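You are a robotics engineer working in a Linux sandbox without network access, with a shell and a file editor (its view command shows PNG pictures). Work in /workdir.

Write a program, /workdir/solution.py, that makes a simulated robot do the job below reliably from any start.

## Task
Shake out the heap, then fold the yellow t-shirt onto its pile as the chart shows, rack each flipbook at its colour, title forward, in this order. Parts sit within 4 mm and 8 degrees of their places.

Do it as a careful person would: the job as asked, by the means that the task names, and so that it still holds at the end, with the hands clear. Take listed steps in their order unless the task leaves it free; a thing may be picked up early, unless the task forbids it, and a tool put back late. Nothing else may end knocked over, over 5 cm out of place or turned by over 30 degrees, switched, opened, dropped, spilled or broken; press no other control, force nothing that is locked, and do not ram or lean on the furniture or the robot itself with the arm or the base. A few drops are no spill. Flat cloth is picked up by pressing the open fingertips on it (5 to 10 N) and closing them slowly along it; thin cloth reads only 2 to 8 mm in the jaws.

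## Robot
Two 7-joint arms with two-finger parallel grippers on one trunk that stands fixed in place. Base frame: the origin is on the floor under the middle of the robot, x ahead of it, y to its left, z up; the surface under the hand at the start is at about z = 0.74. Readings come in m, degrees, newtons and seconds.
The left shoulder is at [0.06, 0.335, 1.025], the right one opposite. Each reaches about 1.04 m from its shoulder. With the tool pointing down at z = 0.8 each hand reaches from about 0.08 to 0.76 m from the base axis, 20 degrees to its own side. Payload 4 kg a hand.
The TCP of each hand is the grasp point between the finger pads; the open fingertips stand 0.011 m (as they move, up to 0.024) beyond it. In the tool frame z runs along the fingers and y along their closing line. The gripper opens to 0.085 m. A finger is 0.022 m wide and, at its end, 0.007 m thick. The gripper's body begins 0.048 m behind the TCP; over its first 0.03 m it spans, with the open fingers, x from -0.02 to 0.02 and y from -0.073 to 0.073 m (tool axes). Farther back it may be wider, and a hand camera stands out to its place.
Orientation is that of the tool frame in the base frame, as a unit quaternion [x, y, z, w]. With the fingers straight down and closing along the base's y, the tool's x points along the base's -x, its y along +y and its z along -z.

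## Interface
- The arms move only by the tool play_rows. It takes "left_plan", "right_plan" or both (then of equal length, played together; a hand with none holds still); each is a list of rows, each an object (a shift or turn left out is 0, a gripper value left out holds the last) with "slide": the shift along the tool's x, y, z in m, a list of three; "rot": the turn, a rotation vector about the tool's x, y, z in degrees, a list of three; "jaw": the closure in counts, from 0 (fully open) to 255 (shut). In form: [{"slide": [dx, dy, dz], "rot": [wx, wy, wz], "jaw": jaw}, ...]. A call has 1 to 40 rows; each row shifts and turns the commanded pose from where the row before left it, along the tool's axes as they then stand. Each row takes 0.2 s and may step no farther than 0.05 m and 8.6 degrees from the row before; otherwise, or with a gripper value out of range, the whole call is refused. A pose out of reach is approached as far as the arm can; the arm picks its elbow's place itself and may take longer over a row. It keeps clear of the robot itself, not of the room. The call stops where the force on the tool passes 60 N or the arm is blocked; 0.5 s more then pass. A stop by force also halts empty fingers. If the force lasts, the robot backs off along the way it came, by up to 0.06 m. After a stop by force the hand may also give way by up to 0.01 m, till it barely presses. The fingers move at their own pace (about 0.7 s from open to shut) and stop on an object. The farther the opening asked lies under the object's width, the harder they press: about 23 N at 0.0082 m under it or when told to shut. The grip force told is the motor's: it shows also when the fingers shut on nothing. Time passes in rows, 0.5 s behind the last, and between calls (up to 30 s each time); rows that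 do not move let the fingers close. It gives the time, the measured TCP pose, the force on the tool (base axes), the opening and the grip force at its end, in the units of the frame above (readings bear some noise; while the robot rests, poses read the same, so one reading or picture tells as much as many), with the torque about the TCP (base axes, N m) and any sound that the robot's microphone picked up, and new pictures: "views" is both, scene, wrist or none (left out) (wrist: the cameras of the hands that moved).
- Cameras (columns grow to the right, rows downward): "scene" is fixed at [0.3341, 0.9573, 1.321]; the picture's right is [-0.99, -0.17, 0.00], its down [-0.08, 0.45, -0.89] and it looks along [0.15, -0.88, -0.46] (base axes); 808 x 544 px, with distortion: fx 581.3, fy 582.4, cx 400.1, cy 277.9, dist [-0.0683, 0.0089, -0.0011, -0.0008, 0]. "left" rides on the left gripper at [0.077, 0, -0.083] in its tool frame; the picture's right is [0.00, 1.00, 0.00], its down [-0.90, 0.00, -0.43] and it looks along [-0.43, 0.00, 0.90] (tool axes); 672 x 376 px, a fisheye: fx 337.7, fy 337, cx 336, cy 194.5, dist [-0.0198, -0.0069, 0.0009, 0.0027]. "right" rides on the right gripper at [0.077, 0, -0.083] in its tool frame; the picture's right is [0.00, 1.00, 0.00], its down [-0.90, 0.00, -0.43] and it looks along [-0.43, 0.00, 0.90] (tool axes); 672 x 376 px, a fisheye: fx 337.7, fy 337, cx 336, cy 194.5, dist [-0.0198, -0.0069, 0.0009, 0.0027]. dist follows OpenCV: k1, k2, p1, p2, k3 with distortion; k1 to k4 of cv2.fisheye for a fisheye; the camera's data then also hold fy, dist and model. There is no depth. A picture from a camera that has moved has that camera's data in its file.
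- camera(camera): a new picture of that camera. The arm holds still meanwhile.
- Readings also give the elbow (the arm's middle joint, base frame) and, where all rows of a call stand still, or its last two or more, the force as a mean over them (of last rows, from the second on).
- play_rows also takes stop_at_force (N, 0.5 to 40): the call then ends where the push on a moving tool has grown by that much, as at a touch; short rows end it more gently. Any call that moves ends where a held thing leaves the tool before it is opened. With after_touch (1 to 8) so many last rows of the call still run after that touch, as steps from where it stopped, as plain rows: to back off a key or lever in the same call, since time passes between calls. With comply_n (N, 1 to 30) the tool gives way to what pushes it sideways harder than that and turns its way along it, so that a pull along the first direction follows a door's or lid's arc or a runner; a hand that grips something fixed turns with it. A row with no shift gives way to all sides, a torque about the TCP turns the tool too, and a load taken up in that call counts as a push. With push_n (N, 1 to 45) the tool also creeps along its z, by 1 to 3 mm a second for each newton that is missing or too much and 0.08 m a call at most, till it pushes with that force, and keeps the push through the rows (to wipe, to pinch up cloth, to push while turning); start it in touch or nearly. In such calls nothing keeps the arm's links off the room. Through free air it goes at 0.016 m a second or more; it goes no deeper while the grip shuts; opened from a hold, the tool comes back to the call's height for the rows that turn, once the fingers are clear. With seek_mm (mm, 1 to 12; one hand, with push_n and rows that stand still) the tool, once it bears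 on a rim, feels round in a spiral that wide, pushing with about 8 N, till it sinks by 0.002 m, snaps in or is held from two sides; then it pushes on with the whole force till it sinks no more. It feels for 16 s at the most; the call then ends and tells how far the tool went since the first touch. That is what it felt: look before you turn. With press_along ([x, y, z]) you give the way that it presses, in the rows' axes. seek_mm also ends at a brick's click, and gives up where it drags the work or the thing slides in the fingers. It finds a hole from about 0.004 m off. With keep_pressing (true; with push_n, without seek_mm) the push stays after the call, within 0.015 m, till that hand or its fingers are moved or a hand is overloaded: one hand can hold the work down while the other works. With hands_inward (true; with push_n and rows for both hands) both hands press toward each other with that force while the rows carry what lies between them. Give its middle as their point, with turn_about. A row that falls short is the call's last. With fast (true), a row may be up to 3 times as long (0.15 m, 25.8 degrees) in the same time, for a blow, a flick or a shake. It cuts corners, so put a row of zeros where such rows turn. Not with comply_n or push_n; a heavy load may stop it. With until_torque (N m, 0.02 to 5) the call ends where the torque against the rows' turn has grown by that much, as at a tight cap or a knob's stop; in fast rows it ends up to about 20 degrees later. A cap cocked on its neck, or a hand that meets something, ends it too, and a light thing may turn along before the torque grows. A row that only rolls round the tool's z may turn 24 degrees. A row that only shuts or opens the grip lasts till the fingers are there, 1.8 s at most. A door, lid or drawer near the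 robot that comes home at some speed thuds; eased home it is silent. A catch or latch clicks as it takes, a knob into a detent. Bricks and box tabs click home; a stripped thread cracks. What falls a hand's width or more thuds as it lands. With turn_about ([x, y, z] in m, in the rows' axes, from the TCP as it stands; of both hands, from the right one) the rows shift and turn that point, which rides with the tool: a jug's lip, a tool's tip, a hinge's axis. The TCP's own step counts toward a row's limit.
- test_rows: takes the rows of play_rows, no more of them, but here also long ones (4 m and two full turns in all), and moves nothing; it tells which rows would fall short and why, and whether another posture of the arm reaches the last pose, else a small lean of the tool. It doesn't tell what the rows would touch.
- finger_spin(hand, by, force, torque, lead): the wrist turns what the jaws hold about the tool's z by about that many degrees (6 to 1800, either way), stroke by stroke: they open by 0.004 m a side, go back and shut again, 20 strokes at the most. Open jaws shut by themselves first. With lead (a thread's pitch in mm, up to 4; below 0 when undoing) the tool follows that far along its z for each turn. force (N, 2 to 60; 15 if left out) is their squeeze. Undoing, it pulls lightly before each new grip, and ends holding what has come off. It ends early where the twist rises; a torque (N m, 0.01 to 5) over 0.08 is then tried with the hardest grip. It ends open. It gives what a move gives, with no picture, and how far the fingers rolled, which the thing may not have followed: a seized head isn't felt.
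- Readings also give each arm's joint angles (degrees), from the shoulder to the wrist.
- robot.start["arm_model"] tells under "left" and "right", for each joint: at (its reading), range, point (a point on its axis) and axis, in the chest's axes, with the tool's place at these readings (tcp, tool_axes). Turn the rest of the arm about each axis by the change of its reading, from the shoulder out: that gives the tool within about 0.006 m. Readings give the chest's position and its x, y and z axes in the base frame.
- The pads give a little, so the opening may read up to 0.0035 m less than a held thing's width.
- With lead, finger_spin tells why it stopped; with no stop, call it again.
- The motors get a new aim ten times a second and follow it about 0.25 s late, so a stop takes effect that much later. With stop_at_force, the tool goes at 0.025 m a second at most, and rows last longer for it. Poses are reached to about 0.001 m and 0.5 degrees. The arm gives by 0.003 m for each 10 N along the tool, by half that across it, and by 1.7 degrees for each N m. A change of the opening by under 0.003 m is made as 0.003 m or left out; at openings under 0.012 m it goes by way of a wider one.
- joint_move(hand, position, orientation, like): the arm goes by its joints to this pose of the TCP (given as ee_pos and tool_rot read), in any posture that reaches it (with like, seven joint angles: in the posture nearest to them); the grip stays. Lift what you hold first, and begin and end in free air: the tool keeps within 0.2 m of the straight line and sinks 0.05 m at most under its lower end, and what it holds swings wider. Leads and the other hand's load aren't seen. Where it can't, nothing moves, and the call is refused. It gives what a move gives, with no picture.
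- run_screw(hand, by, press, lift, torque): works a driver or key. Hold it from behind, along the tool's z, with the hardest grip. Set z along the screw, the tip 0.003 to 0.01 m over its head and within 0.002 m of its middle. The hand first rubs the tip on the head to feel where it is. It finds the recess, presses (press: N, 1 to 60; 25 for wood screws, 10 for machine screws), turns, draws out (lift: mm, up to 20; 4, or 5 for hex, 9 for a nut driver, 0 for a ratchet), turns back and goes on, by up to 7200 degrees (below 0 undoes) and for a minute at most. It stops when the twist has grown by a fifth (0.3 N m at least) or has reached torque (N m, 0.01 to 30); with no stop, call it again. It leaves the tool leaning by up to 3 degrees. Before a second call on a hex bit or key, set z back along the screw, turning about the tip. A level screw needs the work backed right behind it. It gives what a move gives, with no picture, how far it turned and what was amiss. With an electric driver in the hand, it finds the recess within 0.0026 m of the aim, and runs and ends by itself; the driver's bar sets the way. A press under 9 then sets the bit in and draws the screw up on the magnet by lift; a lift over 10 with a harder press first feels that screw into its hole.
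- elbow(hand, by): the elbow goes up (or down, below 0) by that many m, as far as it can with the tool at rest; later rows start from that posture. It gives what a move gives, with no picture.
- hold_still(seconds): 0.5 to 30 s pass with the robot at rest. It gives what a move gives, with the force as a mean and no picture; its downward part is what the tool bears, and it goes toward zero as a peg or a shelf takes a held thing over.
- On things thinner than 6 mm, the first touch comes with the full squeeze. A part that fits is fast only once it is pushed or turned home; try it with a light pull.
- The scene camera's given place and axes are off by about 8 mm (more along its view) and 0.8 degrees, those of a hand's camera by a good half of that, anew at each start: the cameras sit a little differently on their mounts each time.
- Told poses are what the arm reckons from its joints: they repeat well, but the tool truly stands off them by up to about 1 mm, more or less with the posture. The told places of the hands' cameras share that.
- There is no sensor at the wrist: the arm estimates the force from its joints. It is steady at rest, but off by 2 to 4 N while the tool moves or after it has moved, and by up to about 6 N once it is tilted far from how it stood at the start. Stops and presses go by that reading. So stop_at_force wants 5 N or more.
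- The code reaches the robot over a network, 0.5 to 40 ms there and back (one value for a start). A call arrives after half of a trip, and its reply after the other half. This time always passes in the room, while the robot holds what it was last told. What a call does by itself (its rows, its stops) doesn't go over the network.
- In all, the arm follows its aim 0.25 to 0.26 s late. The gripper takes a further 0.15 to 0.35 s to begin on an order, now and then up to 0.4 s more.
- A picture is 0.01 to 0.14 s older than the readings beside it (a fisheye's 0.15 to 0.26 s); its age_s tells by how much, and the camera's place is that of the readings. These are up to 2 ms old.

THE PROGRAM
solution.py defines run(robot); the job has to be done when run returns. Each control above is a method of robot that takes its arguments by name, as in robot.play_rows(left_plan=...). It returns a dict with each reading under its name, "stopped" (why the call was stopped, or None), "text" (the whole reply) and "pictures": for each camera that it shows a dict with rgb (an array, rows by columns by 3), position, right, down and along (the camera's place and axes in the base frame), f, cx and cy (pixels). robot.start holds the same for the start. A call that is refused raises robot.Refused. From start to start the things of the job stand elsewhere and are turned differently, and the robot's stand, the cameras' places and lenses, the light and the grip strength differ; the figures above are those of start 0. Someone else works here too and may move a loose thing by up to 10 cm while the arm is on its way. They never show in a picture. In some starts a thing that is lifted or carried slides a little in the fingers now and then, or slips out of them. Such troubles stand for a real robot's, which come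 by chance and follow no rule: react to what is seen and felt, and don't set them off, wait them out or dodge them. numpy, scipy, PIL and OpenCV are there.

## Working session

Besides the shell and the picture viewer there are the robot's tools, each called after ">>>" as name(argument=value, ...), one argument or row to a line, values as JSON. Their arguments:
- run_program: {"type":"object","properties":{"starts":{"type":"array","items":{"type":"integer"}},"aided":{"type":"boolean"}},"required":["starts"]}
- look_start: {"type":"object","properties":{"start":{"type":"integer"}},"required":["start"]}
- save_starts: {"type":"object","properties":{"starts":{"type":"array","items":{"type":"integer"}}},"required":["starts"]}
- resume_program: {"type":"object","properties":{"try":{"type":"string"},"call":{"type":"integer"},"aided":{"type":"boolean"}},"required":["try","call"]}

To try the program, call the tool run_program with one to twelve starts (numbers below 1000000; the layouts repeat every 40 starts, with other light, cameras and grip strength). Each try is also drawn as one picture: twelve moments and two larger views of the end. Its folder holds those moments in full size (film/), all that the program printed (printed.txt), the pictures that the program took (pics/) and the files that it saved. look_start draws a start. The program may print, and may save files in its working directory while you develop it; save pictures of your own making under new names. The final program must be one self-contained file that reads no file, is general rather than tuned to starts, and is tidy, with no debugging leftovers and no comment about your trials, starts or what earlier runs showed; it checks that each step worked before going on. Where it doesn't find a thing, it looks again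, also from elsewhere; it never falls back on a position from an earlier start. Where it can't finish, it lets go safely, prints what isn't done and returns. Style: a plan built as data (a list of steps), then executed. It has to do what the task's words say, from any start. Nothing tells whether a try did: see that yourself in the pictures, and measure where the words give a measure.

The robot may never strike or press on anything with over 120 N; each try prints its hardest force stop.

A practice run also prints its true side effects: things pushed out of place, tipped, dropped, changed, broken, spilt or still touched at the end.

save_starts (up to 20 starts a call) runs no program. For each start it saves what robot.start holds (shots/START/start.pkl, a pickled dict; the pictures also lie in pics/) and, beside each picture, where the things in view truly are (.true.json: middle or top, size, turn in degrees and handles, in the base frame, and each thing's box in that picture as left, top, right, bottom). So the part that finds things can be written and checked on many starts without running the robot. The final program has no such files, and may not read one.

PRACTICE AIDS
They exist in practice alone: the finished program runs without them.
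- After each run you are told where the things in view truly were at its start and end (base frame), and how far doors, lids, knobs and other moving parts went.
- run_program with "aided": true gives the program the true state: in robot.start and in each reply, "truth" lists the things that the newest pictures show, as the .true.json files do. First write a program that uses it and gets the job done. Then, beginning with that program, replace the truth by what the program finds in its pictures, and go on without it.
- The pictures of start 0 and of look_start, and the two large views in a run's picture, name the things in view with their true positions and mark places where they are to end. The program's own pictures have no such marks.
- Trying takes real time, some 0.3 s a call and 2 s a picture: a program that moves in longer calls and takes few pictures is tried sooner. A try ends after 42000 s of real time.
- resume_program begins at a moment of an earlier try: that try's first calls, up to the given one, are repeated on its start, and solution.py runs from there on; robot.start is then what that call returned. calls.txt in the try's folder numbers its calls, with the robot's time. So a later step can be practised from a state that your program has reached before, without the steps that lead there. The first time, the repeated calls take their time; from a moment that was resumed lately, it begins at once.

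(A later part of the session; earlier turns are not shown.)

```bash
cd /workdir && cat src/parts/50_findshirt.py src/parts/60_survey.py src/parts/62_cloth.py
```

```text
# ---------------------------------------------------------------- finding the shirt and the pile

class Shape:
    """The outline of a piece of yellow cloth, seen from above."""

    def __init__(self, patch, mask, views=()):
        self.patch, self.mask, self.views = patch, mask, views
        contours = cv2.findContours(mask.astype(np.uint8), cv2.RETR_EXTERNAL, cv2.CHAIN_APPROX_NONE)[0]
        columns, rows = max(contours, key=len)[:, 0].T
        self.outline = patch.point(rows, columns)
        self.inside = patch.points[mask]
        self.centre = self.inside.mean(0)
        self.area = mask.sum() * patch.pitch ** 2

    def side_edge(self, frame, ahead, side, band=0.01):
        """How far the cloth reaches to one side of the frame's axis, that far along it."""
        local = frame.local(self.outline)
        across = side * local[np.abs(local[:, 0] - ahead) < band, 1]
        return across.max() if len(across) else 0.0

    def end_edge(self, frame, left, end, band=0.01):
        """How far along the frame's axis the cloth's far (+1) or near (-1) end lies."""
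        local = frame.local(self.outline)
        along = end * local[np.abs(local[:, 1] - left) < band, 0]
        return end * along.max() if len(along) else 0.0

    def straightened(self, frame, stations):
        """The frame moved onto the line midway between the cloth's sides at these stations."""
        middles = [(self.side_edge(frame, at, 1, 0.004) - self.side_edge(frame, at, -1, 0.004)) / 2 for at in stations]
        slope, offset = np.polyfit(stations, middles, 1)
        return frame.moved(0.0, offset, np.degrees(np.arctan(slope)))

    def farthest(self, point, near=None):
        """The outline's farthest spot from a point; with `near`, of its part about that place."""
        part = self.outline if near is None else self.outline[np.linalg.norm(self.outline - near, axis=1) < 0.1]
        return part[np.linalg.norm((part - point)[:, :2], axis=1).argmax()]

    def nearest(self, point):
        return self.inside[np.linalg.norm((self.inside - point)[:, :2], axis=1).argmin()]

    def inset(self, tip, by):
        """A point that far into the cloth from a tip of its outline."""
        near = self.inside[np.linalg.norm((self.inside - tip)[:, :2], axis=1) < 0.05]
        return at_height(tip + by * unit(at_height(near.mean(0) - tip, 0.0)), TABLE)


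def yellow_shapes(views, patch):
    """The pieces of cloth that the views agree on, largest first."""
    shown, denied = np.zeros((2, *patch.points.shape[:2]), bool)
    for view in views:
        colours, seen = view.sample(patch.points)
        tint, light = tint_of(cv2.GaussianBlur(colours, (0, 0), 0.7)), colours.sum(-1)
        seen &= light > 70
        plain = seen & (tint < 0.7)
        if plain.any():
            wood = np.median(tint[plain & (light >= np.percentile(light[plain], 60))])
            glare = np.clip((colours[..., 1] - 215) / 40, 0, 1)
            yellow = tint > np.maximum(wood + 0.38 - 0.25 * glare, 0.43)
            shown |= seen & yellow
            denied |= seen & ~yellow
    labels, count = ndimage.label(ndimage.binary_opening(shown & ~denied, np.ones((3, 3))))
    masks = [ndimage.binary_fill_holes(labels == label) for label in range(1, count + 1)
             if np.sum(labels == label) * patch.pitch ** 2 > 0.011]
    return sorted((Shape(patch, mask, views) for mask in masks), key=lambda shape: -shape.area)


def on_grey(shape):
    """The share of a shape's surroundings that is grey board."""
    ring = ndimage.binary_dilation(shape.mask, iterations=7) & ~ndimage.binary_dilation(shape.mask, iterations=2)
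    colours, seen = shape.views[0].sample(shape.patch.points)
    grey = (tint_of(colours) < 0.15) & (colours.sum(-1) < 560)
    return np.sum(grey & ring & seen) / max(1, np.sum(ring & seen))


def box_of(shape, heading):
    """The frame, length and width of the smallest rectangle round a shape, turned near `heading`."""
    boxes = []
    for by in np.arange(-30, 30.1, 0.5):
        frame = Frame(shape.centre, heading + by)
        local = frame.local(shape.outline)
        low, high = local.min(0), local.max(0)
        boxes.append((frame.moved(*(low + high) / 2), *(high - low)))
    return min(boxes, key=lambda box: box[1] * box[2])


def fit_hem(shape, headings, depth):
    """How badly a flat, free hem end fits at best, and the frame in its middle that points out of the shirt."""
    fits = []
    for heading in headings:
        frame = Frame(shape.centre, heading)
        ahead, left = frame.local(shape.outline).T
        front = np.median(ahead[ahead > ahead.max() - 0.025])
        end = ahead > front - depth
        middle, half = (left[end].max() + left[end].min()) / 2, np.ptp(left[end]) / 2
        miss = np.minimum(np.abs(ahead[end] - front), np.abs(np.abs(left[end] - middle) - BODY_HALF))
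        fits.append((np.sqrt(np.mean(miss ** 2)) + 0.3 * abs(half - BODY_HALF), frame.moved(front, middle)))
    return min(fits, key=lambda fit: fit[0])


def through_collar(shape, frame):
    """The shirt's frame, turned about its hem to start midway between the collar's tips where both show."""
    local = frame.local(shape.outline)
    parts = [local[np.abs(side * local[:, 1] - COLLAR_HALF) < 0.032] for side in (1, -1)]
    if not all(len(part) for part in parts):
        return frame
    left, right = (part[part[:, 0] < part[:, 0].min() + 0.003].mean(0) for part in parts)
    middle = frame.point(*(left + right) / 2)
    plausible = np.linalg.norm(left - right - (0.0, 2 * COLLAR_HALF)) < 0.018 and abs(left[0]) < 0.04
    return Frame(middle, heading_of(frame.point(SHIRT_LONG) - middle)) if plausible else frame


def shows_print(shape, frame):
    """Whether the drawing on the shirt's front shows, given the frame at its collar."""
    patch = Patch(frame.moved(0.165), 0.06, 0.055, shape.patch.z, 0.001)
    shares = []
    for view in shape.views:
        colours, seen = view.sample(patch.points)
        light = cv2.GaussianBlur(colours[..., :2].sum(-1), (0, 0), 0.8)
        lines = light < 0.86 * cv2.morphologyEx(light, cv2.MORPH_CLOSE, np.ones((7, 7), np.uint8))
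        shares.append(np.sum(lines & seen) / max(1, seen.sum()))
    print("print share", shares)
    return max(shares) > 0.006


def flat_frame(shape, hem):
    """The frame from the collar toward the hem, if the whole body lies flat and both sleeves are out."""
    frame = shape.straightened(hem.moved(-SHIRT_LONG), np.linspace(0.25, 0.39, 8))
    collar = np.mean([shape.end_edge(frame, side * 0.05, -1, 0.02) for side in (1, -1)])
    frame = frame.moved(collar)
    length = shape.end_edge(frame, 0.0, 1, 0.1)
    shoulders = [shape.end_edge(frame, side * 0.11, -1) for side in (1, -1)]
    sleeves = [shape.side_edge(frame, 0.13, side, 0.04) for side in (1, -1)]
    waist = [shape.side_edge(frame, at, side) for at in (0.25, 0.32) for side in (1, -1)]
    print("flat?", length, np.round(shoulders, 3), np.round(sleeves, 3), np.round(waist, 3), frame.origin, frame.heading)
    whole = abs(length - SHIRT_LONG) < 0.022 and max(shoulders) < 0.06 and min(sleeves) > BODY_HALF + 0.01
    return frame if whole and np.ptp(waist) < 0.025 else None
# ---------------------------------------------------------------- survey

# Camera places, from what they look at: ahead, left, height, and the tool's heading.
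CALIBRATION_STATIONS = ((0, 0.11, 0.28, -70), (0.03, 0.06, 0.25, -30), (0, 0, 0.32, 0),
                        (0.06, -0.05, 0.25, 30), (0, -0.11, 0.28, 70))
SEARCH_STATIONS = np.array([(-0.11, 0.1, 0.27, -20), (0.12, 0.1, 0.27, -20), (0.12, -0.1, 0.27, 20),
                            (-0.11, -0.1, 0.27, 20)])


class Job:
    """The robot and what has been found out about the work."""

    def __init__(self, robot):
        self.rig = Rig(robot)
        self.rack = self.colours = self.pile = None
        self.work = None        # frame of the free table, where the collar is to lie
        self.shirt = None       # frame of the spread shirt, from its collar toward its hem
        self.last_seen = None   # where to look for the shirt first
        self.spread = None      # its shape as it lay spread
        self.holding = set()    # the hands that have cloth in them
        self.filled = []        # for each pocket, whether it was seen to hold its book
        self.astray = set()     # the pockets whose books have been taken up and not seated


def nearer_hand(point):
    return min(HANDS, key=lambda hand: np.linalg.norm(point - SHOULDER[hand]))


def look_down(job, hand, frame, height):
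    target = frame.point(0.0)
    job.rig.travel(hand, *sight(hand, target + height * UP, target, frame.heading))
    job.rig.settle()
    return job.rig.look(hand)


def views_round(job, hand, target, stations=CALIBRATION_STATIONS):
    """Pictures of a spot from several sides."""
    views = []
    for ahead, left, height, heading in stations:
        job.rig.travel(hand, *sight(hand, target + vec(ahead, left, height), target, heading))
        job.rig.settle()
        views.append(job.rig.look(hand))
    return views


def overviews(job, hand):
    """Pictures from high above one place after another on a hand's side of the table."""
    for ahead, aside in ((0.53, 0.31), (0.5, 0.6), (0.5, 0.02), (0.75, 0.3), (0.36, 0.3)):
        yield look_down(job, hand, Frame(vec(ahead, SIDE[hand] * aside)), 0.52)


def survey_rack(job):
    for view in overviews(job, "left"):
        rough = spot_rack(view)
        if rough:
            job.work = rough.moved(-0.236, -0.35)
            park(job, "right")
            near = look_down(job, "left", rough.moved(-0.03), 0.34)
            rough = spot_rack(near)
        if rough:
            views = [view, near] + views_round(job, "left", rough.point(-0.05, 0, TABLE + 0.05))
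            measured = measure_rack(near, calibrate_by_dots(views, calibrate_by_dots(views, rough)))
            if measured and all(colour is not None for colour in measured[1]):
                job.rack, job.colours = measured
                return
    raise Trouble("the rack is not to be seen")


def look_at_pile(job, around, z):
    view = look_down(job, "right", around.moved(-0.025), 0.4)
    shapes = yellow_shapes([view], Patch(around, 0.17, 0.16, z, 0.001))
    return min(shapes, key=lambda shape: np.linalg.norm(around.local(shape.centre)), default=None)


def survey_pile(job):
    park(job, "left")
    for view in overviews(job, "right"):
        shapes = yellow_shapes([view], Patch(Frame(view.place), 0.4, 0.65, PILE_TOP - 0.015, 0.002))
        rough = max(shapes, key=on_grey, default=None)
        if rough is None or on_grey(rough) < 0.4:
            continue
        calibrate_by_features([view] + views_round(job, "right", rough.centre + vec(0.04, 0, 0)))
        print("right mount", job.rig.mounts["right"])
        pile = Frame(rough.centre)
        for _ in range(2):
            shape = look_at_pile(job, pile, PILE_TOP - 0.012)
            pile, length, width = box_of(shape, 0.0) if shape else (pile, 0.0, 0.0)
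        print("pile", pile.origin, pile.heading, length, width)
        if abs(length - FOLDED_LONG) < 0.04 and abs(width - 2 * FOLDED_HALF) < 0.04:
            job.pile = pile
            job.last_seen = next((other.centre for other in shapes if other is not rough), pile.point(0.3))
            job.work = work_frame(job)
            return
    raise Trouble("the pile is not to be seen")


def work_frame(job):
    """The free table between pile and rack: midway, but with room for a hand beside the books."""
    gap = -job.rack.local(job.pile.origin)[1]
    return job.rack.moved(-0.236, -np.clip(gap / 2 - 0.005, 0.328, 0.36))


def park(job, hand):
    """Take a hand out to its own side of the work, unless it is there already."""
    place = job.rig.pose(hand)[0]
    if SIDE[hand] * job.work.local(place)[1] < 0.3 or place[2] < TABLE + 0.2:
        spot = job.work.point(0.22, SIDE[hand] * 0.38, TABLE + 0.3)
        job.rig.travel(hand, *within_reach(hand, spot, facing(0, 15), give=0.2))


def hide_furniture(job, view):
    view.hide(job.pile, 0.13, 0.108, PILE_TOP)
    view.hide(job.rack.moved(-0.076), 0.165, 0.08, BOARD_TOP + BOOK_TALL)
    return view


def observe(job, focus, offsets=(0.0,), height=0.5, z=TABLE + 0.008):
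    """The shirt's shape from above `focus`, or None; several sideways offsets see round the fingers."""
    eye = nearer_hand(focus)
    park(job, OTHER[eye])
    views = []
    for left in offsets:
        views.append(hide_furniture(job, look_down(job, eye, Frame(focus).moved(-0.02, left), height)))
    shapes = yellow_shapes(views, Patch(Frame(focus), 0.36, 0.42, z, 0.002))
    return shapes[0] if shapes else None


def find_shirt(job):
    """The shirt's shape, wherever it lies."""
    foci = [job.last_seen] + [job.work.point(*spot) for spot in ((0.2, 0), (0.45, -0.35), (0.45, 0.1), (0.2, 0.45))]
    for focus in foci:
        for _ in range(3):
            shape = observe(job, focus, (0.11, -0.11), z=TABLE + 0.004)
            if shape is None:
                break
            job.last_seen = shape.centre
            if np.linalg.norm((shape.centre - focus)[:2]) < 0.11:
                return shape
            focus = shape.centre
    raise Trouble("the shirt is not to be seen")
# ---------------------------------------------------------------- handling cloth

HOVER = 0.15
PINCH_JAW = 175


def has_cloth(job, hand):
    return 0.0004 < job.rig.opening(hand) < 0.025


def check_hold(job):
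    for hand in job.holding:
        if not has_cloth(job, hand):
            raise Trouble(f"the {hand} hand lost the shirt")


def press_and_pinch(job, hand, point, axes, jaw):
    """Press the open fingertips on the cloth, shut them, and shut them home just above the table."""
    rig = job.rig
    rig.follow({hand: [(*tips_at(point, axes, clear), jaw) for clear in (0.03, 0.004)]})
    rig.call("play_rows", **{hand + "_plan": [{"jaw": jaw}] * 2 + [{"jaw": SHUT}]}, push_n=7,
             press_along=(axes.T @ -UP).tolist())
    rig.aims.pop(hand, None)
    rig.move({hand: rig.shifted(hand, 0.02 * UP)})
    rig.jaws({hand: SHUT})


def pinch(job, grips, jaw=PINCH_JAW, clear=None):
    """Pinch the cloth up at {hand: (point, axes)}: by feel, or with the fingertips `clear` of the table."""
    rig = job.rig
    hovers = {hand: within_reach(hand, point + HOVER * UP, axes, give=0.06) for hand, (point, axes) in grips.items()}
    for hand in sorted(HANDS, key=lambda hand: abs(job.work.local(rig.pose(hand)[0])[1])):
        if hand in grips:
            rig.travel(hand, *hovers[hand])
        elif hand not in job.holding:
            park(job, hand)
    if clear is not None:
        rig.follow({hand: [(*tips_at(point, axes, above), jaw) for above in (0.05, clear + 0.01, clear)]
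                    for hand, (point, axes) in grips.items()})
        rig.jaws({hand: SHUT for hand in grips})
    for hand, (point, axes) in grips.items():
        for width in (min(jaw, 150), 120):
            if clear is None and width > 120 or not has_cloth(job, hand):
                press_and_pinch(job, hand, point, axes, width)
        if not has_cloth(job, hand):
            raise Missed(f"the {hand} hand got no cloth")
        job.holding.add(hand)


def carry(job, ways, quick=False):
    """Lead the holding hands along their ways and check that the cloth came along."""
    if quick:
        job.rig.dash(ways)
    else:
        job.rig.follow(ways, twist=8.4)
    check_hold(job)


def release(job, away=None, jaw=165, hands=None):
    """Open the holding hands and draw them up, each first a little along its own way `away`."""
    rig, hands = job.rig, hands or sorted(job.holding)
    job.holding -= set(hands)
    rig.jaws({hand: jaw for hand in hands})
    ways = {}
    for hand in hands:
        aside = away[hand] if away else np.zeros(3)
        rise = max(0.03, TABLE + HOVER + 0.02 - rig.tips(hand)[2])
        top = within_reach(hand, rig.tips(hand) + aside + rise * UP, rig.pose(hand)[1], give=0.1)
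        ways[hand] = [rig.shifted(hand, aside + 0.02 * UP), top, (*top, OPEN)]
    rig.follow(ways, step=0.07, twist=16.0, slack=0.03, fast=True)


def abreast(job, stations, toe=0.0):
    """Ways for both hands side by side in the work frame, through (ahead, half their distance, height, lean)."""
    return {hand: [within_reach(hand, job.work.point(ahead, SIDE[hand] * half, TABLE + height),
                                facing(job.work.heading - SIDE[hand] * toe, lean))
                   for ahead, half, height, lean in stations] for hand in HANDS}


def shake(job, stroke, times):
    """Jerk what the hands hold up and down."""
    ways = {}
    for hand in job.holding:
        high = within_reach(hand, job.rig.tips(hand) + stroke * UP, job.rig.pose(hand)[1], give=0.06)
        ways[hand] = ([high] * 2 + [job.rig.pose(hand)] * 2) * times
    carry(job, ways, quick=True)


def grip_toward(hand, point, inward, lean=12):
    """A grip whose fingers lean into the cloth as far as the arm's own direction allows."""
    heading = bearing(hand, point)
    heading += np.clip(wrap(heading_of(inward) - heading), -20, 20) * (abs(wrap(heading_of(inward) - heading)) < 90)
    return point, facing(heading, lean_for(hand, [point], heading, lean))


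def let_go(job):
    """After a trouble: lay down what cloth is held, open the hands and lift them clear."""
    rig = job.rig
    try:
        held = [hand for hand in job.holding if has_cloth(job, hand)]
        if held and max(rig.tips(hand)[2] for hand in held) > TABLE + 0.13:
            middle = np.mean([rig.tips(hand) for hand in job.holding], 0)
            spots = (job.work.point(0.36, 0, max(middle[2], TABLE + 0.3)), job.work.point(0.1, 0, TABLE + 0.07))
            rig.follow({hand: [within_reach(hand, spot + 0.7 * (rig.tips(hand) - middle), facing(0, 20), give=0.1)
                               for spot in spots] for hand in job.holding}, slack=0.05)
            job.last_seen = job.work.point(0.22)
    except Trouble as trouble:
        print(f"The shirt could not be laid down gently: {trouble}")
    job.holding = set()
    for hand in HANDS:
        try:
            if rig.tips(hand)[2] < TABLE + HOVER + 0.03:
                rig.jaws({hand: jaw_for(rig.opening(hand) + 0.012)})
                top = within_reach(hand, at_height(rig.tips(hand), TABLE + 0.2), rig.pose(hand)[1], give=0.1)
                rig.move({hand: top}, slack=0.05)
            rig.jaws({hand: OPEN})
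        except Trouble as trouble:
            print(f"The {hand} hand could not be drawn back: {trouble}")
```

```bash
cd /workdir && cat src/parts/64_spread.py src/parts/66_fold.py src/parts/90_plan.py
```

```text
# ---------------------------------------------------------------- shaking out and spreading

PATIENCE = 1000.0       # seconds after which no new round of spreading begins


def loose_tip(job, shape):
    """Where to take hold: the far tip of a shirt that is laid out, or the end of a heap's long axis."""
    offsets = (shape.inside - shape.centre)[:, :2]
    axis = np.linalg.eigh(np.cov(offsets.T))[1][:, 1]
    axis *= np.sign(axis @ vec(-1.0, 1.0))
    local = Frame(shape.centre, heading_of(axis)).local(shape.outline)
    if shape.area > 0.045 or np.ptp(local[:, 0]) > 0.3:
        ahead, left = job.work.local(shape.outline).T
        beyond = np.maximum(ahead - 0.44, np.linalg.norm(shape.outline - SHOULDER["right"], axis=1) - 0.98)
        return shape.inset(shape.outline[(ahead - 0.5 * left - 10 * np.maximum(beyond, 0)).argmax()], 0.022)
    rim = shape.outline[(np.abs(local[:, 1] + 0.008) < 0.012) & (local[:, 0] > 0)]
    return at_height(rim.mean(0) - 0.012 * unit(rim.mean(0) - shape.centre), TABLE)


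def off_board(job, point):
    """The point, moved to the left as far as the fingers need to clear the pile's board."""
    ahead, left = job.pile.local(point)
    return job.pile.point(ahead, max(left, BESIDE_PILE + 0.004)) if abs(ahead) < 0.17 and left > 0.09 else point


def glance(job, ahead):
    """The shape of the shirt that the right hand holds on the table, as the left hand sees it."""
    rig, work = job.rig, job.work
    job.last_seen = work.point(ahead, -0.05)
    rig.move({"left": sight("left", work.point(ahead - 0.02, 0.11, TABLE + 0.42), work.point(ahead, 0.05))},
             step=0.07, twist=14.0, fast=True)
    view = hide_furniture(job, rig.look("left"))
    shapes = yellow_shapes([view], Patch(work.moved(ahead, -0.03), 0.25, 0.33, TABLE + 0.004, 0.002))
    if not shapes:
        raise Trouble("the held shirt is not to be seen")
    return shapes[0]


def shake_and_drag(job, shape, point):
    """Shake the shirt by one point in the right hand and drag it out long across the table."""
    def aloft(ahead, left, height, lean):
        spot = job.work.point(ahead, left, TABLE + height)
        return within_reach("right", spot, facing(bearing("right", spot), lean), give=0.2)

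    grip = grip_toward("right", off_board(job, point), shape.centre - point, 15)
    lift = [within_reach("right", grip[0] + 0.25 * UP, grip[1], give=0.1), aloft(0.33, -0.05, 0.52, 50)]
    drag = [aloft(0.33, 0.16, 0.48, 45), aloft(0.37, -0.2, 0.09, 15), aloft(0.37, -0.3, 0.045, 15)]
    park(job, "left")
    pinch(job, {"right": grip})
    carry(job, {"right": lift})
    shake(job, 0.11, 2)
    carry(job, {"right": drag})


def shake_and_lay(job, half):
    """Shake the shirt between both hands, `half` to each side, and lay it down toward the robot."""
    rig = job.rig
    lift = {hand: [within_reach(hand, rig.tips(hand) + 0.11 * UP, rig.pose(hand)[1], give=0.04)] for hand in HANDS}
    hang = abreast(job, [(0.36, half, 0.4, 30)], toe=10)
    lay = abreast(job, [(0.42, half, 0.31, 30), (0.16, half - 0.02, 0.08, 15), (0.075, min(half, 0.18), 0.025, 10)], toe=10)
    carry(job, {hand: lift[hand] + hang[hand] for hand in HANDS})
    shake(job, 0.09, 2)
    carry(job, lay)


def shake_out(job, shape, point):
    """Keep one point in the right hand while the left takes tips, until the shirt has hung by both cuffs."""
    rig, work = job.rig, job.work
    shake_and_drag(job, shape, point)
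    shape = glance(job, 0.34)
    tip = shape.inset(shape.farthest(rig.tips("right")), 0.024)
    grip, half = grip_toward("left", tip, tip - SHOULDER["left"], 10), np.inf
    for lays in range(3):
        pinch(job, {"left": grip})
        half = min(half, np.linalg.norm(rig.tips("left") - rig.tips("right")) / 2 + (0.03 if lays else 0.004))
        shake_and_lay(job, half)
        held = rig.tips("left")
        release(job, jaw=140, hands=["left"])
        shape = glance(job, 0.24)
        miss, hem = fit_hem(shape, work.heading + np.arange(-14, 15, 2), 0.16)
        corners = [np.linalg.norm((shape.outline - hem.point(0, side * BODY_HALF))[:, :2], axis=1).min() for side in (1, -1)]
        far = shape.outline[work.local(shape.outline)[:, 0].argmax()]
        print("lay", lays, round(half, 3), "miss", round(miss, 4), np.round(corners, 3), work.local(far), work.local(shape.centre))
        if miss < 0.015 and max(corners) < 0.019:
            break
        if miss < 0.018:
            tip = shape.inset(shape.nearest(held), 0.008)
        elif lays == 0 and work.local(far)[1] > work.local(shape.centre)[1]:
            corner = shape.farthest(rig.tips("right"), near=far)
            tip = shape.inset(corner, 0.024)
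        else:
            break
        grip = grip_toward("left", tip, shape.centre - tip)
    release(job, jaw=140)


def lay_by_hem(job, shape, hem):
    """Lift the shirt by its hem corners, shake it and lay it down away from the robot."""
    local, grips = hem.local(shape.outline), {}
    for hand, side in SIDE.items():
        ahead, left = local[(local[:, 0] + side * local[:, 1] - 9 * (local[:, 0] < -0.07)).argmax()]
        point = hem.point(ahead - 0.02, left - side * 0.02)
        heading = (hem.heading + bearing(hand, point)) / 2
        grips[hand] = point, facing(heading, lean_for(hand, [point], heading, 15))
    half = np.linalg.norm(grips["left"][0] - grips["right"][0]) / 2 + 0.003
    start = np.mean([job.work.local(point)[0] for point, _ in grips.values()])
    lift = abreast(job, [(start - 0.05, half, 0.12, 15), (0.17, half, 0.46, 15)])
    lay = abreast(job, [(0.0, half, 0.42, 5), (0.32, half, 0.07, 20), (0.415, half, 0.006, 20)])
    pinch(job, grips, clear=0.0015)
    carry(job, lift)
    shake(job, 0.06, 1)
    carry(job, lay)
    release(job)
    job.last_seen = job.work.point(0.2)


def spread_shirt(job):
    """Look, and take the next step toward a shirt that lies flat, face down, with its collar near."""
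    work, hem_lays = job.work, 0
    while job.rig.state["time"] < PATIENCE:
        shape = find_shirt(job)
        miss, hem = fit_hem(shape, work.heading + np.arange(-50, 51, 2), 0.09)
        print("hem miss", miss, hem.heading)
        flat = flat_frame(shape, hem) if miss < 0.013 else None
        if flat and shows_print(shape, flat):
            cuff = shape.outline[flat.local(shape.outline)[:, 1].argmax()]
            shake_out(job, shape, shape.inset(cuff, 0.018))
            hem_lays = 0
        elif flat and abs(flat.heading - work.heading) < 8 and abs(work.local(flat.point(SLEEVE_AT))[1]) < 0.022:
            job.shirt, job.spread = flat, shape
            return
        elif miss < 0.013 and hem_lays < 2:
            lay_by_hem(job, shape, hem)
            hem_lays += 1
        else:
            shake_out(job, shape, loose_tip(job, shape))
            hem_lays = 0
    raise Trouble("the shirt would not lie flat")
# ---------------------------------------------------------------- folding and stacking

SIDE_FOLD_AT = 0.086    # from the shirt's middle
FOLD_SLACK = 0.02       # the cloth that the bend of a side fold takes up
HEM_OVERLAP = 0.008


def look_at_shirt(job, ahead, height=0.5, z=TABLE + 0.01):
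    shape = observe(job, job.shirt.point(ahead), height=height, z=z)
    if shape is None:
        raise Trouble("the shirt is not where it was")
    job.last_seen, job.shirt = shape.centre, through_collar(shape, job.shirt)
    return shape


def side_moves(job, side, sleeve, corner):
    """Share a side between the hands: the far hand takes the hem's corner or, if that is too far, the sleeve."""
    near, far = HANDS[::side]

    def move(hand, points, inward, lean):
        heading = job.shirt.heading - SIDE[hand] * inward
        return *points, (heading, lean_for(hand, points, heading, lean))

    across = {hand: abs(bearing(hand, job.shirt.point(SLEEVE_AT)) - job.shirt.heading) for hand in HANDS}
    for inward in (20, 28, 36):
        reaching = move(far, corner, inward, 15)
        if reaching[2][1] <= 20 + inward:
            return {near: move(near, sleeve, max(20, 2 * across[near] - 90), 20), far: reaching}
    return {far: move(far, sleeve, across[far] + 6, 40), near: move(near, corner, 10, 25)}


def fold_over(job, side, moves, clear):
    """Pinch the shirt's side and carry it over in arcs; `moves` gives each hand's start, end and grip."""
    grips, arcs = {}, {}
    for hand, (start, end, (heading, lean)) in moves.items():
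        grips[hand] = start, facing(heading, lean)
        arcs[hand] = []
        for share in np.arange(1, 7) / 6:
            height = 0.37 * np.linalg.norm(end - start) * np.sin(np.pi * share) + 0.02 * share
            spot = (start + end) / 2 + (start - end) / 2 * np.cos(np.pi * share) + height * UP
            turned = heading + 1.5 * share * (job.shirt.heading - heading)
            upright = share * abs(heading - job.shirt.heading) / 170
            arcs[hand].append(within_reach(hand, spot, tilted(facing(turned), heading, lean * (1 - upright))))
    pinch(job, grips, clear=clear)
    carry(job, arcs)
    release(job, {hand: -side * 0.02 * job.shirt.axes[:, 1] for hand in moves}, jaw=185)


def fold_alone(job, side, start, end, lean, clear):
    """Carry one point of a side over, with the hand that reaches it best."""
    leans = {hand: lean_for(hand, [start, end], job.shirt.heading, lean) for hand in HANDS}
    hand = min(HANDS, key=lambda hand: leans[hand] - 15 * (SIDE[hand] == side))
    fold_over(job, side, {hand: (start, end, (job.shirt.heading, leans[hand]))}, clear)


def room_beside(job, side):
    """How far from the shirt's middle a hand can pinch a sleeve, clear of the books or the pile's board."""
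    spot = job.shirt.point(SLEEVE_AT)
    if side > 0:
        return -job.rack.local(spot)[1] - 0.07 - 0.082
    return job.pile.local(spot)[1] - BESIDE_PILE


def fold_side(job, side):
    """Fold one side in by its sleeve and its hem corner, both at once."""
    shape, shirt = look_at_shirt(job, 0.21), job.shirt
    start = min(job.spread.side_edge(shirt, SLEEVE_AT, side, 0.004) - 0.008, room_beside(job, side))
    sleeve = [shirt.point(SLEEVE_AT, side * across) for across in (start, 2 * (SIDE_FOLD_AT + FOLD_SLACK) - start)]
    hem_at = shape.end_edge(shirt, side * 0.125, 1) - 0.02
    tucked = shirt.point(hem_at - 0.014, -side * HEM_OVERLAP)
    corner = [shirt.point(hem_at, side * (shape.side_edge(shirt, hem_at, side) - 0.01)), tucked]
    print("side grips", [move[2] for move in side_moves(job, side, sleeve, corner).values()])
    fold_over(job, side, side_moves(job, side, sleeve, corner), 0.0015)
    for tucks in range(3):
        shape, shirt = look_at_shirt(job, 0.21), job.shirt
        along, across = (shirt.local(shape.outline) * (1, side)).T
        widest = (across * (along < 0.24)).argmax()
        hem_edge = shape.side_edge(shirt, hem_at, side)
        print("edges", side, round(start, 3), np.round([shape.side_edge(shirt, at, side) for at in (0.07, 0.13, 0.22, 0.31, hem_at)], 3), round(across[widest], 3))
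        if across[widest] > SIDE_FOLD_AT + 0.03:
            tuck = [shirt.point(along[widest], side * at) for at in (across[widest] - 0.008, 0.02)]
        elif hem_edge > SIDE_FOLD_AT + 0.005:
            tuck = [shirt.point(hem_at, side * min(2 * hem_edge - BODY_HALF + 0.008, hem_edge - 0.008)), tucked]
        else:
            return
        if tucks < 2:
            fold_alone(job, side, *tuck, 20, 0.0025)
    raise Trouble("the side would not stay folded in")


def fold_hem(job):
    """Take the hem where the side flaps lie on it and lay it down below the collar, turning it over."""
    shape, shirt = look_at_shirt(job, 0.21), job.shirt
    collar, hem = shape.end_edge(shirt, 0.0, -1, 0.07), shape.end_edge(shirt, 0.0, 1, 0.04)
    start = hem - 0.019
    end = collar + 2 * (FOLDED_LONG + 0.008) - (hem - collar) + 0.019
    left, right = (shape.side_edge(shirt, start - 0.005, side) for side in (1, -1))
    first = (left - right) / 2
    last = (shape.side_edge(shirt, 0.1, 1, 0.04) - shape.side_edge(shirt, 0.1, -1, 0.04)) / 2
    offset, lean = max((left + right) / 2 - 0.016, 0.04), 40
    grips, arcs = {}, {}
    for hand, side in SIDE.items():
        point, heading = shirt.point(start, first + side * offset), shirt.heading - side * 45
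        grips[hand] = point, facing(heading, lean_for(hand, [point], heading, lean))
        arcs[hand] = []
        for share in vec(25, 50, 75, 100, 125, 150, 165, 180) / 180:
            ahead = (start + end) / 2 + (start - end) / 2 * np.cos(np.pi * share)
            height = 0.4 * (start - end) * np.sin(np.pi * share) + 0.03 * share
            axes = tilted(facing(heading - side * 75 * share), heading - side * 40 * min(1, 1.5 * share), lean)
            spot = shirt.point(ahead, first + (last - first) * share + side * offset, TABLE + height)
            arcs[hand].append(within_reach(hand, spot, axes))
    pinch(job, grips, jaw=125, clear=0.003)
    carry(job, arcs)
    release(job, {hand: shirt.axes @ vec(-0.02, 0, 0) for hand in HANDS}, jaw=175)


def stack_shirt(job):
    """Lift the folded shirt by the corners of its fold and lay it, turned over, on the pile."""
    shape = look_at_shirt(job, 0.12, 0.4, TABLE + 0.02)
    packet, length, width = box_of(shape, job.shirt.heading)
    print("packet", packet.origin, packet.heading, length, width, shape.area / length / width)
    if abs(length - FOLDED_LONG) > 0.03 or abs(width - 2 * FOLDED_HALF) > 0.03:
        raise Trouble("the folded shirt is not of the chart's size")
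    points = {}
    for hand, side in SIDE.items():
        across = side * (shape.side_edge(packet, length / 2 - 0.035, side) - 0.026)
        points[hand] = packet.point(shape.end_edge(packet, across, 1) - 0.011, across)
    half = np.linalg.norm(points["left"] - points["right"]) / 2 + 0.001
    fold = Frame((points["left"] + points["right"]) / 2, packet.heading)
    splay = {"left": 28, "right": 24}

    def both(frame, ahead, z):
        poses = {}
        for hand, side in SIDE.items():
            point = frame.point(ahead, side * half, z)
            lean = np.interp(np.linalg.norm(point - SHOULDER[hand]), (0.98, 1.04), (splay[hand], 0))
            poses[hand] = within_reach(hand, point, facing(frame.heading - side * 90, lean), give=0.02)
        return poses

    pile, reach = job.pile, length / 2
    cruise = PILE_TOP + length + 0.02
    lift = [both(fold, -0.03, TABLE + 0.08), both(fold, -0.1, TABLE + 0.17), both(fold, -0.13, cruise)]
    lay = [both(pile, reach + 0.025, cruise), both(pile, reach + 0.025, cruise),
           both(pile, reach + 0.025, PILE_TOP + length - 0.012), both(pile, reach - 0.025, PILE_TOP + length - 0.067),
           both(pile, 0.065 - reach, PILE_TOP + 0.045), both(pile, 0.017 - reach, PILE_TOP + 0.014)]
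    grips = {}
    for hand, side in SIDE.items():
        heading = packet.heading - side * 90
        grips[hand] = points[hand], facing(heading, lean_for(hand, [points[hand]], heading, splay[hand]))
    pinch(job, grips, jaw=140, clear=0.004)
    carry(job, {hand: [station[hand] for station in lift + lay[:2]] for hand in HANDS})
    job.rig.follow({hand: [station[hand] for station in lay[2:]] for hand in HANDS}, step=0.035)
    check_hold(job)
    release(job, {hand: pile.axes @ vec(-0.012, SIDE[hand] * 0.005, 0) for hand in HANDS}, jaw=160)


def pat_shirt(job, jaw, above):
    """Pat the stacked shirt flat with the fingertips, down to `above` the pile."""
    spots = [job.pile.point(ahead, 0.0, PILE_TOP + above) for ahead in (0.04, 0.01, -0.02, -0.05, -0.08)]
    axes = facing(job.pile.heading, lean_for("right", spots, job.pile.heading))
    park(job, "left")
    job.rig.travel("right", *within_reach("right", spots[0] + 0.13 * UP, axes))
    way = [(*tips_at(spot, axes, clear), jaw) for spot in spots for clear in (0.04, 0.0, 0.0, 0.04)]
    job.rig.follow({"right": way + [(*within_reach("right", spots[-1] + 0.13 * UP, axes), OPEN)]})


def check_stack(job):
    park(job, "left")
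    shape = look_at_pile(job, job.pile, PILE_TOP + 0.012)
    if shape is None:
        raise Trouble("the pile is not to be seen")
    local = job.pile.local(shape.outline)
    print("stacked", local.min(0), local.max(0))
    if (np.abs(local).max(0) - (FOLDED_LONG / 2, FOLDED_HALF)).max() > 0.025:
        raise Trouble("the shirt hangs over its pile")
# ---------------------------------------------------------------- the plan

def clear_hands(job):
    for hand in HANDS:
        park(job, hand)


# A step is tried up to `tries` times, each time from the step named `again_from`.
Step = namedtuple("Step", "name action needs tries again_from", defaults=(None,))

FIND_RACK, FIND_PILE = "find the rack", "find the pile"
SPREAD = "shake the shirt out and spread it face down"
LEFT_IN, RIGHT_IN, HEM_UP = "fold the left side in", "fold the right side in", "fold the hem up"
STACK = "turn the shirt over onto its pile"
BOOKS = [f"rack the book of pocket {slot + 1}" for slot in range(len(DOTS))]

PLAN = [
    Step(FIND_RACK, survey_rack, None, 2),
    Step(FIND_PILE, survey_pile, FIND_RACK, 2),
    Step(SPREAD, spread_shirt, FIND_PILE, 4),
    Step(LEFT_IN, partial(fold_side, side=1), SPREAD, 3, SPREAD),
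    Step(RIGHT_IN, partial(fold_side, side=-1), LEFT_IN, 3, SPREAD),
    Step(HEM_UP, fold_hem, RIGHT_IN, 3, SPREAD),
    Step(STACK, stack_shirt, HEM_UP, 3, SPREAD),
    Step("pat the middle flat", partial(pat_shirt, jaw=170, above=0.016), STACK, 1),
    Step("pat the sides flat", partial(pat_shirt, jaw=OPEN, above=0.014), STACK, 1),
    Step("pat the whole flat", partial(pat_shirt, jaw=90, above=0.011), STACK, 1),
    Step("check that the shirt lies square on its pile", check_stack, STACK, 1),
    *(Step(name, partial(rack_book, slot=slot), FIND_RACK, 5) for slot, name in enumerate(BOOKS)),
    Step("check the rack", check_rack, FIND_RACK, 2, BOOKS[0]),
    Step("take the hands clear", clear_hands, FIND_PILE, 2),
]


def execute(job, plan):
    """Run the steps in order; returns the names of those that are not done."""
    names = [step.name for step in plan]
    done, failures, index = {None}, Counter(), 0
    while index < len(plan):
        step = plan[index]
        index += 1
        done.discard(step.name)
        if step.needs not in done or failures[step.name] >= step.tries:
            continue
        try:
            step.action(job)
            done.add(step.name)
        except Trouble as trouble:
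            print(f"Trouble at '{step.name}': {trouble}")
            let_go(job)
            failures[step.name] += 1
            if failures[step.name] < step.tries:
                index = names.index(step.name if isinstance(trouble, Missed) else step.again_from or step.name)
    return [name for name in names if name not in done]


def run(robot):
    undone = execute(Job(robot), PLAN)
    print("Not done: " + "; ".join(undone) if undone else "All steps are done.")
```

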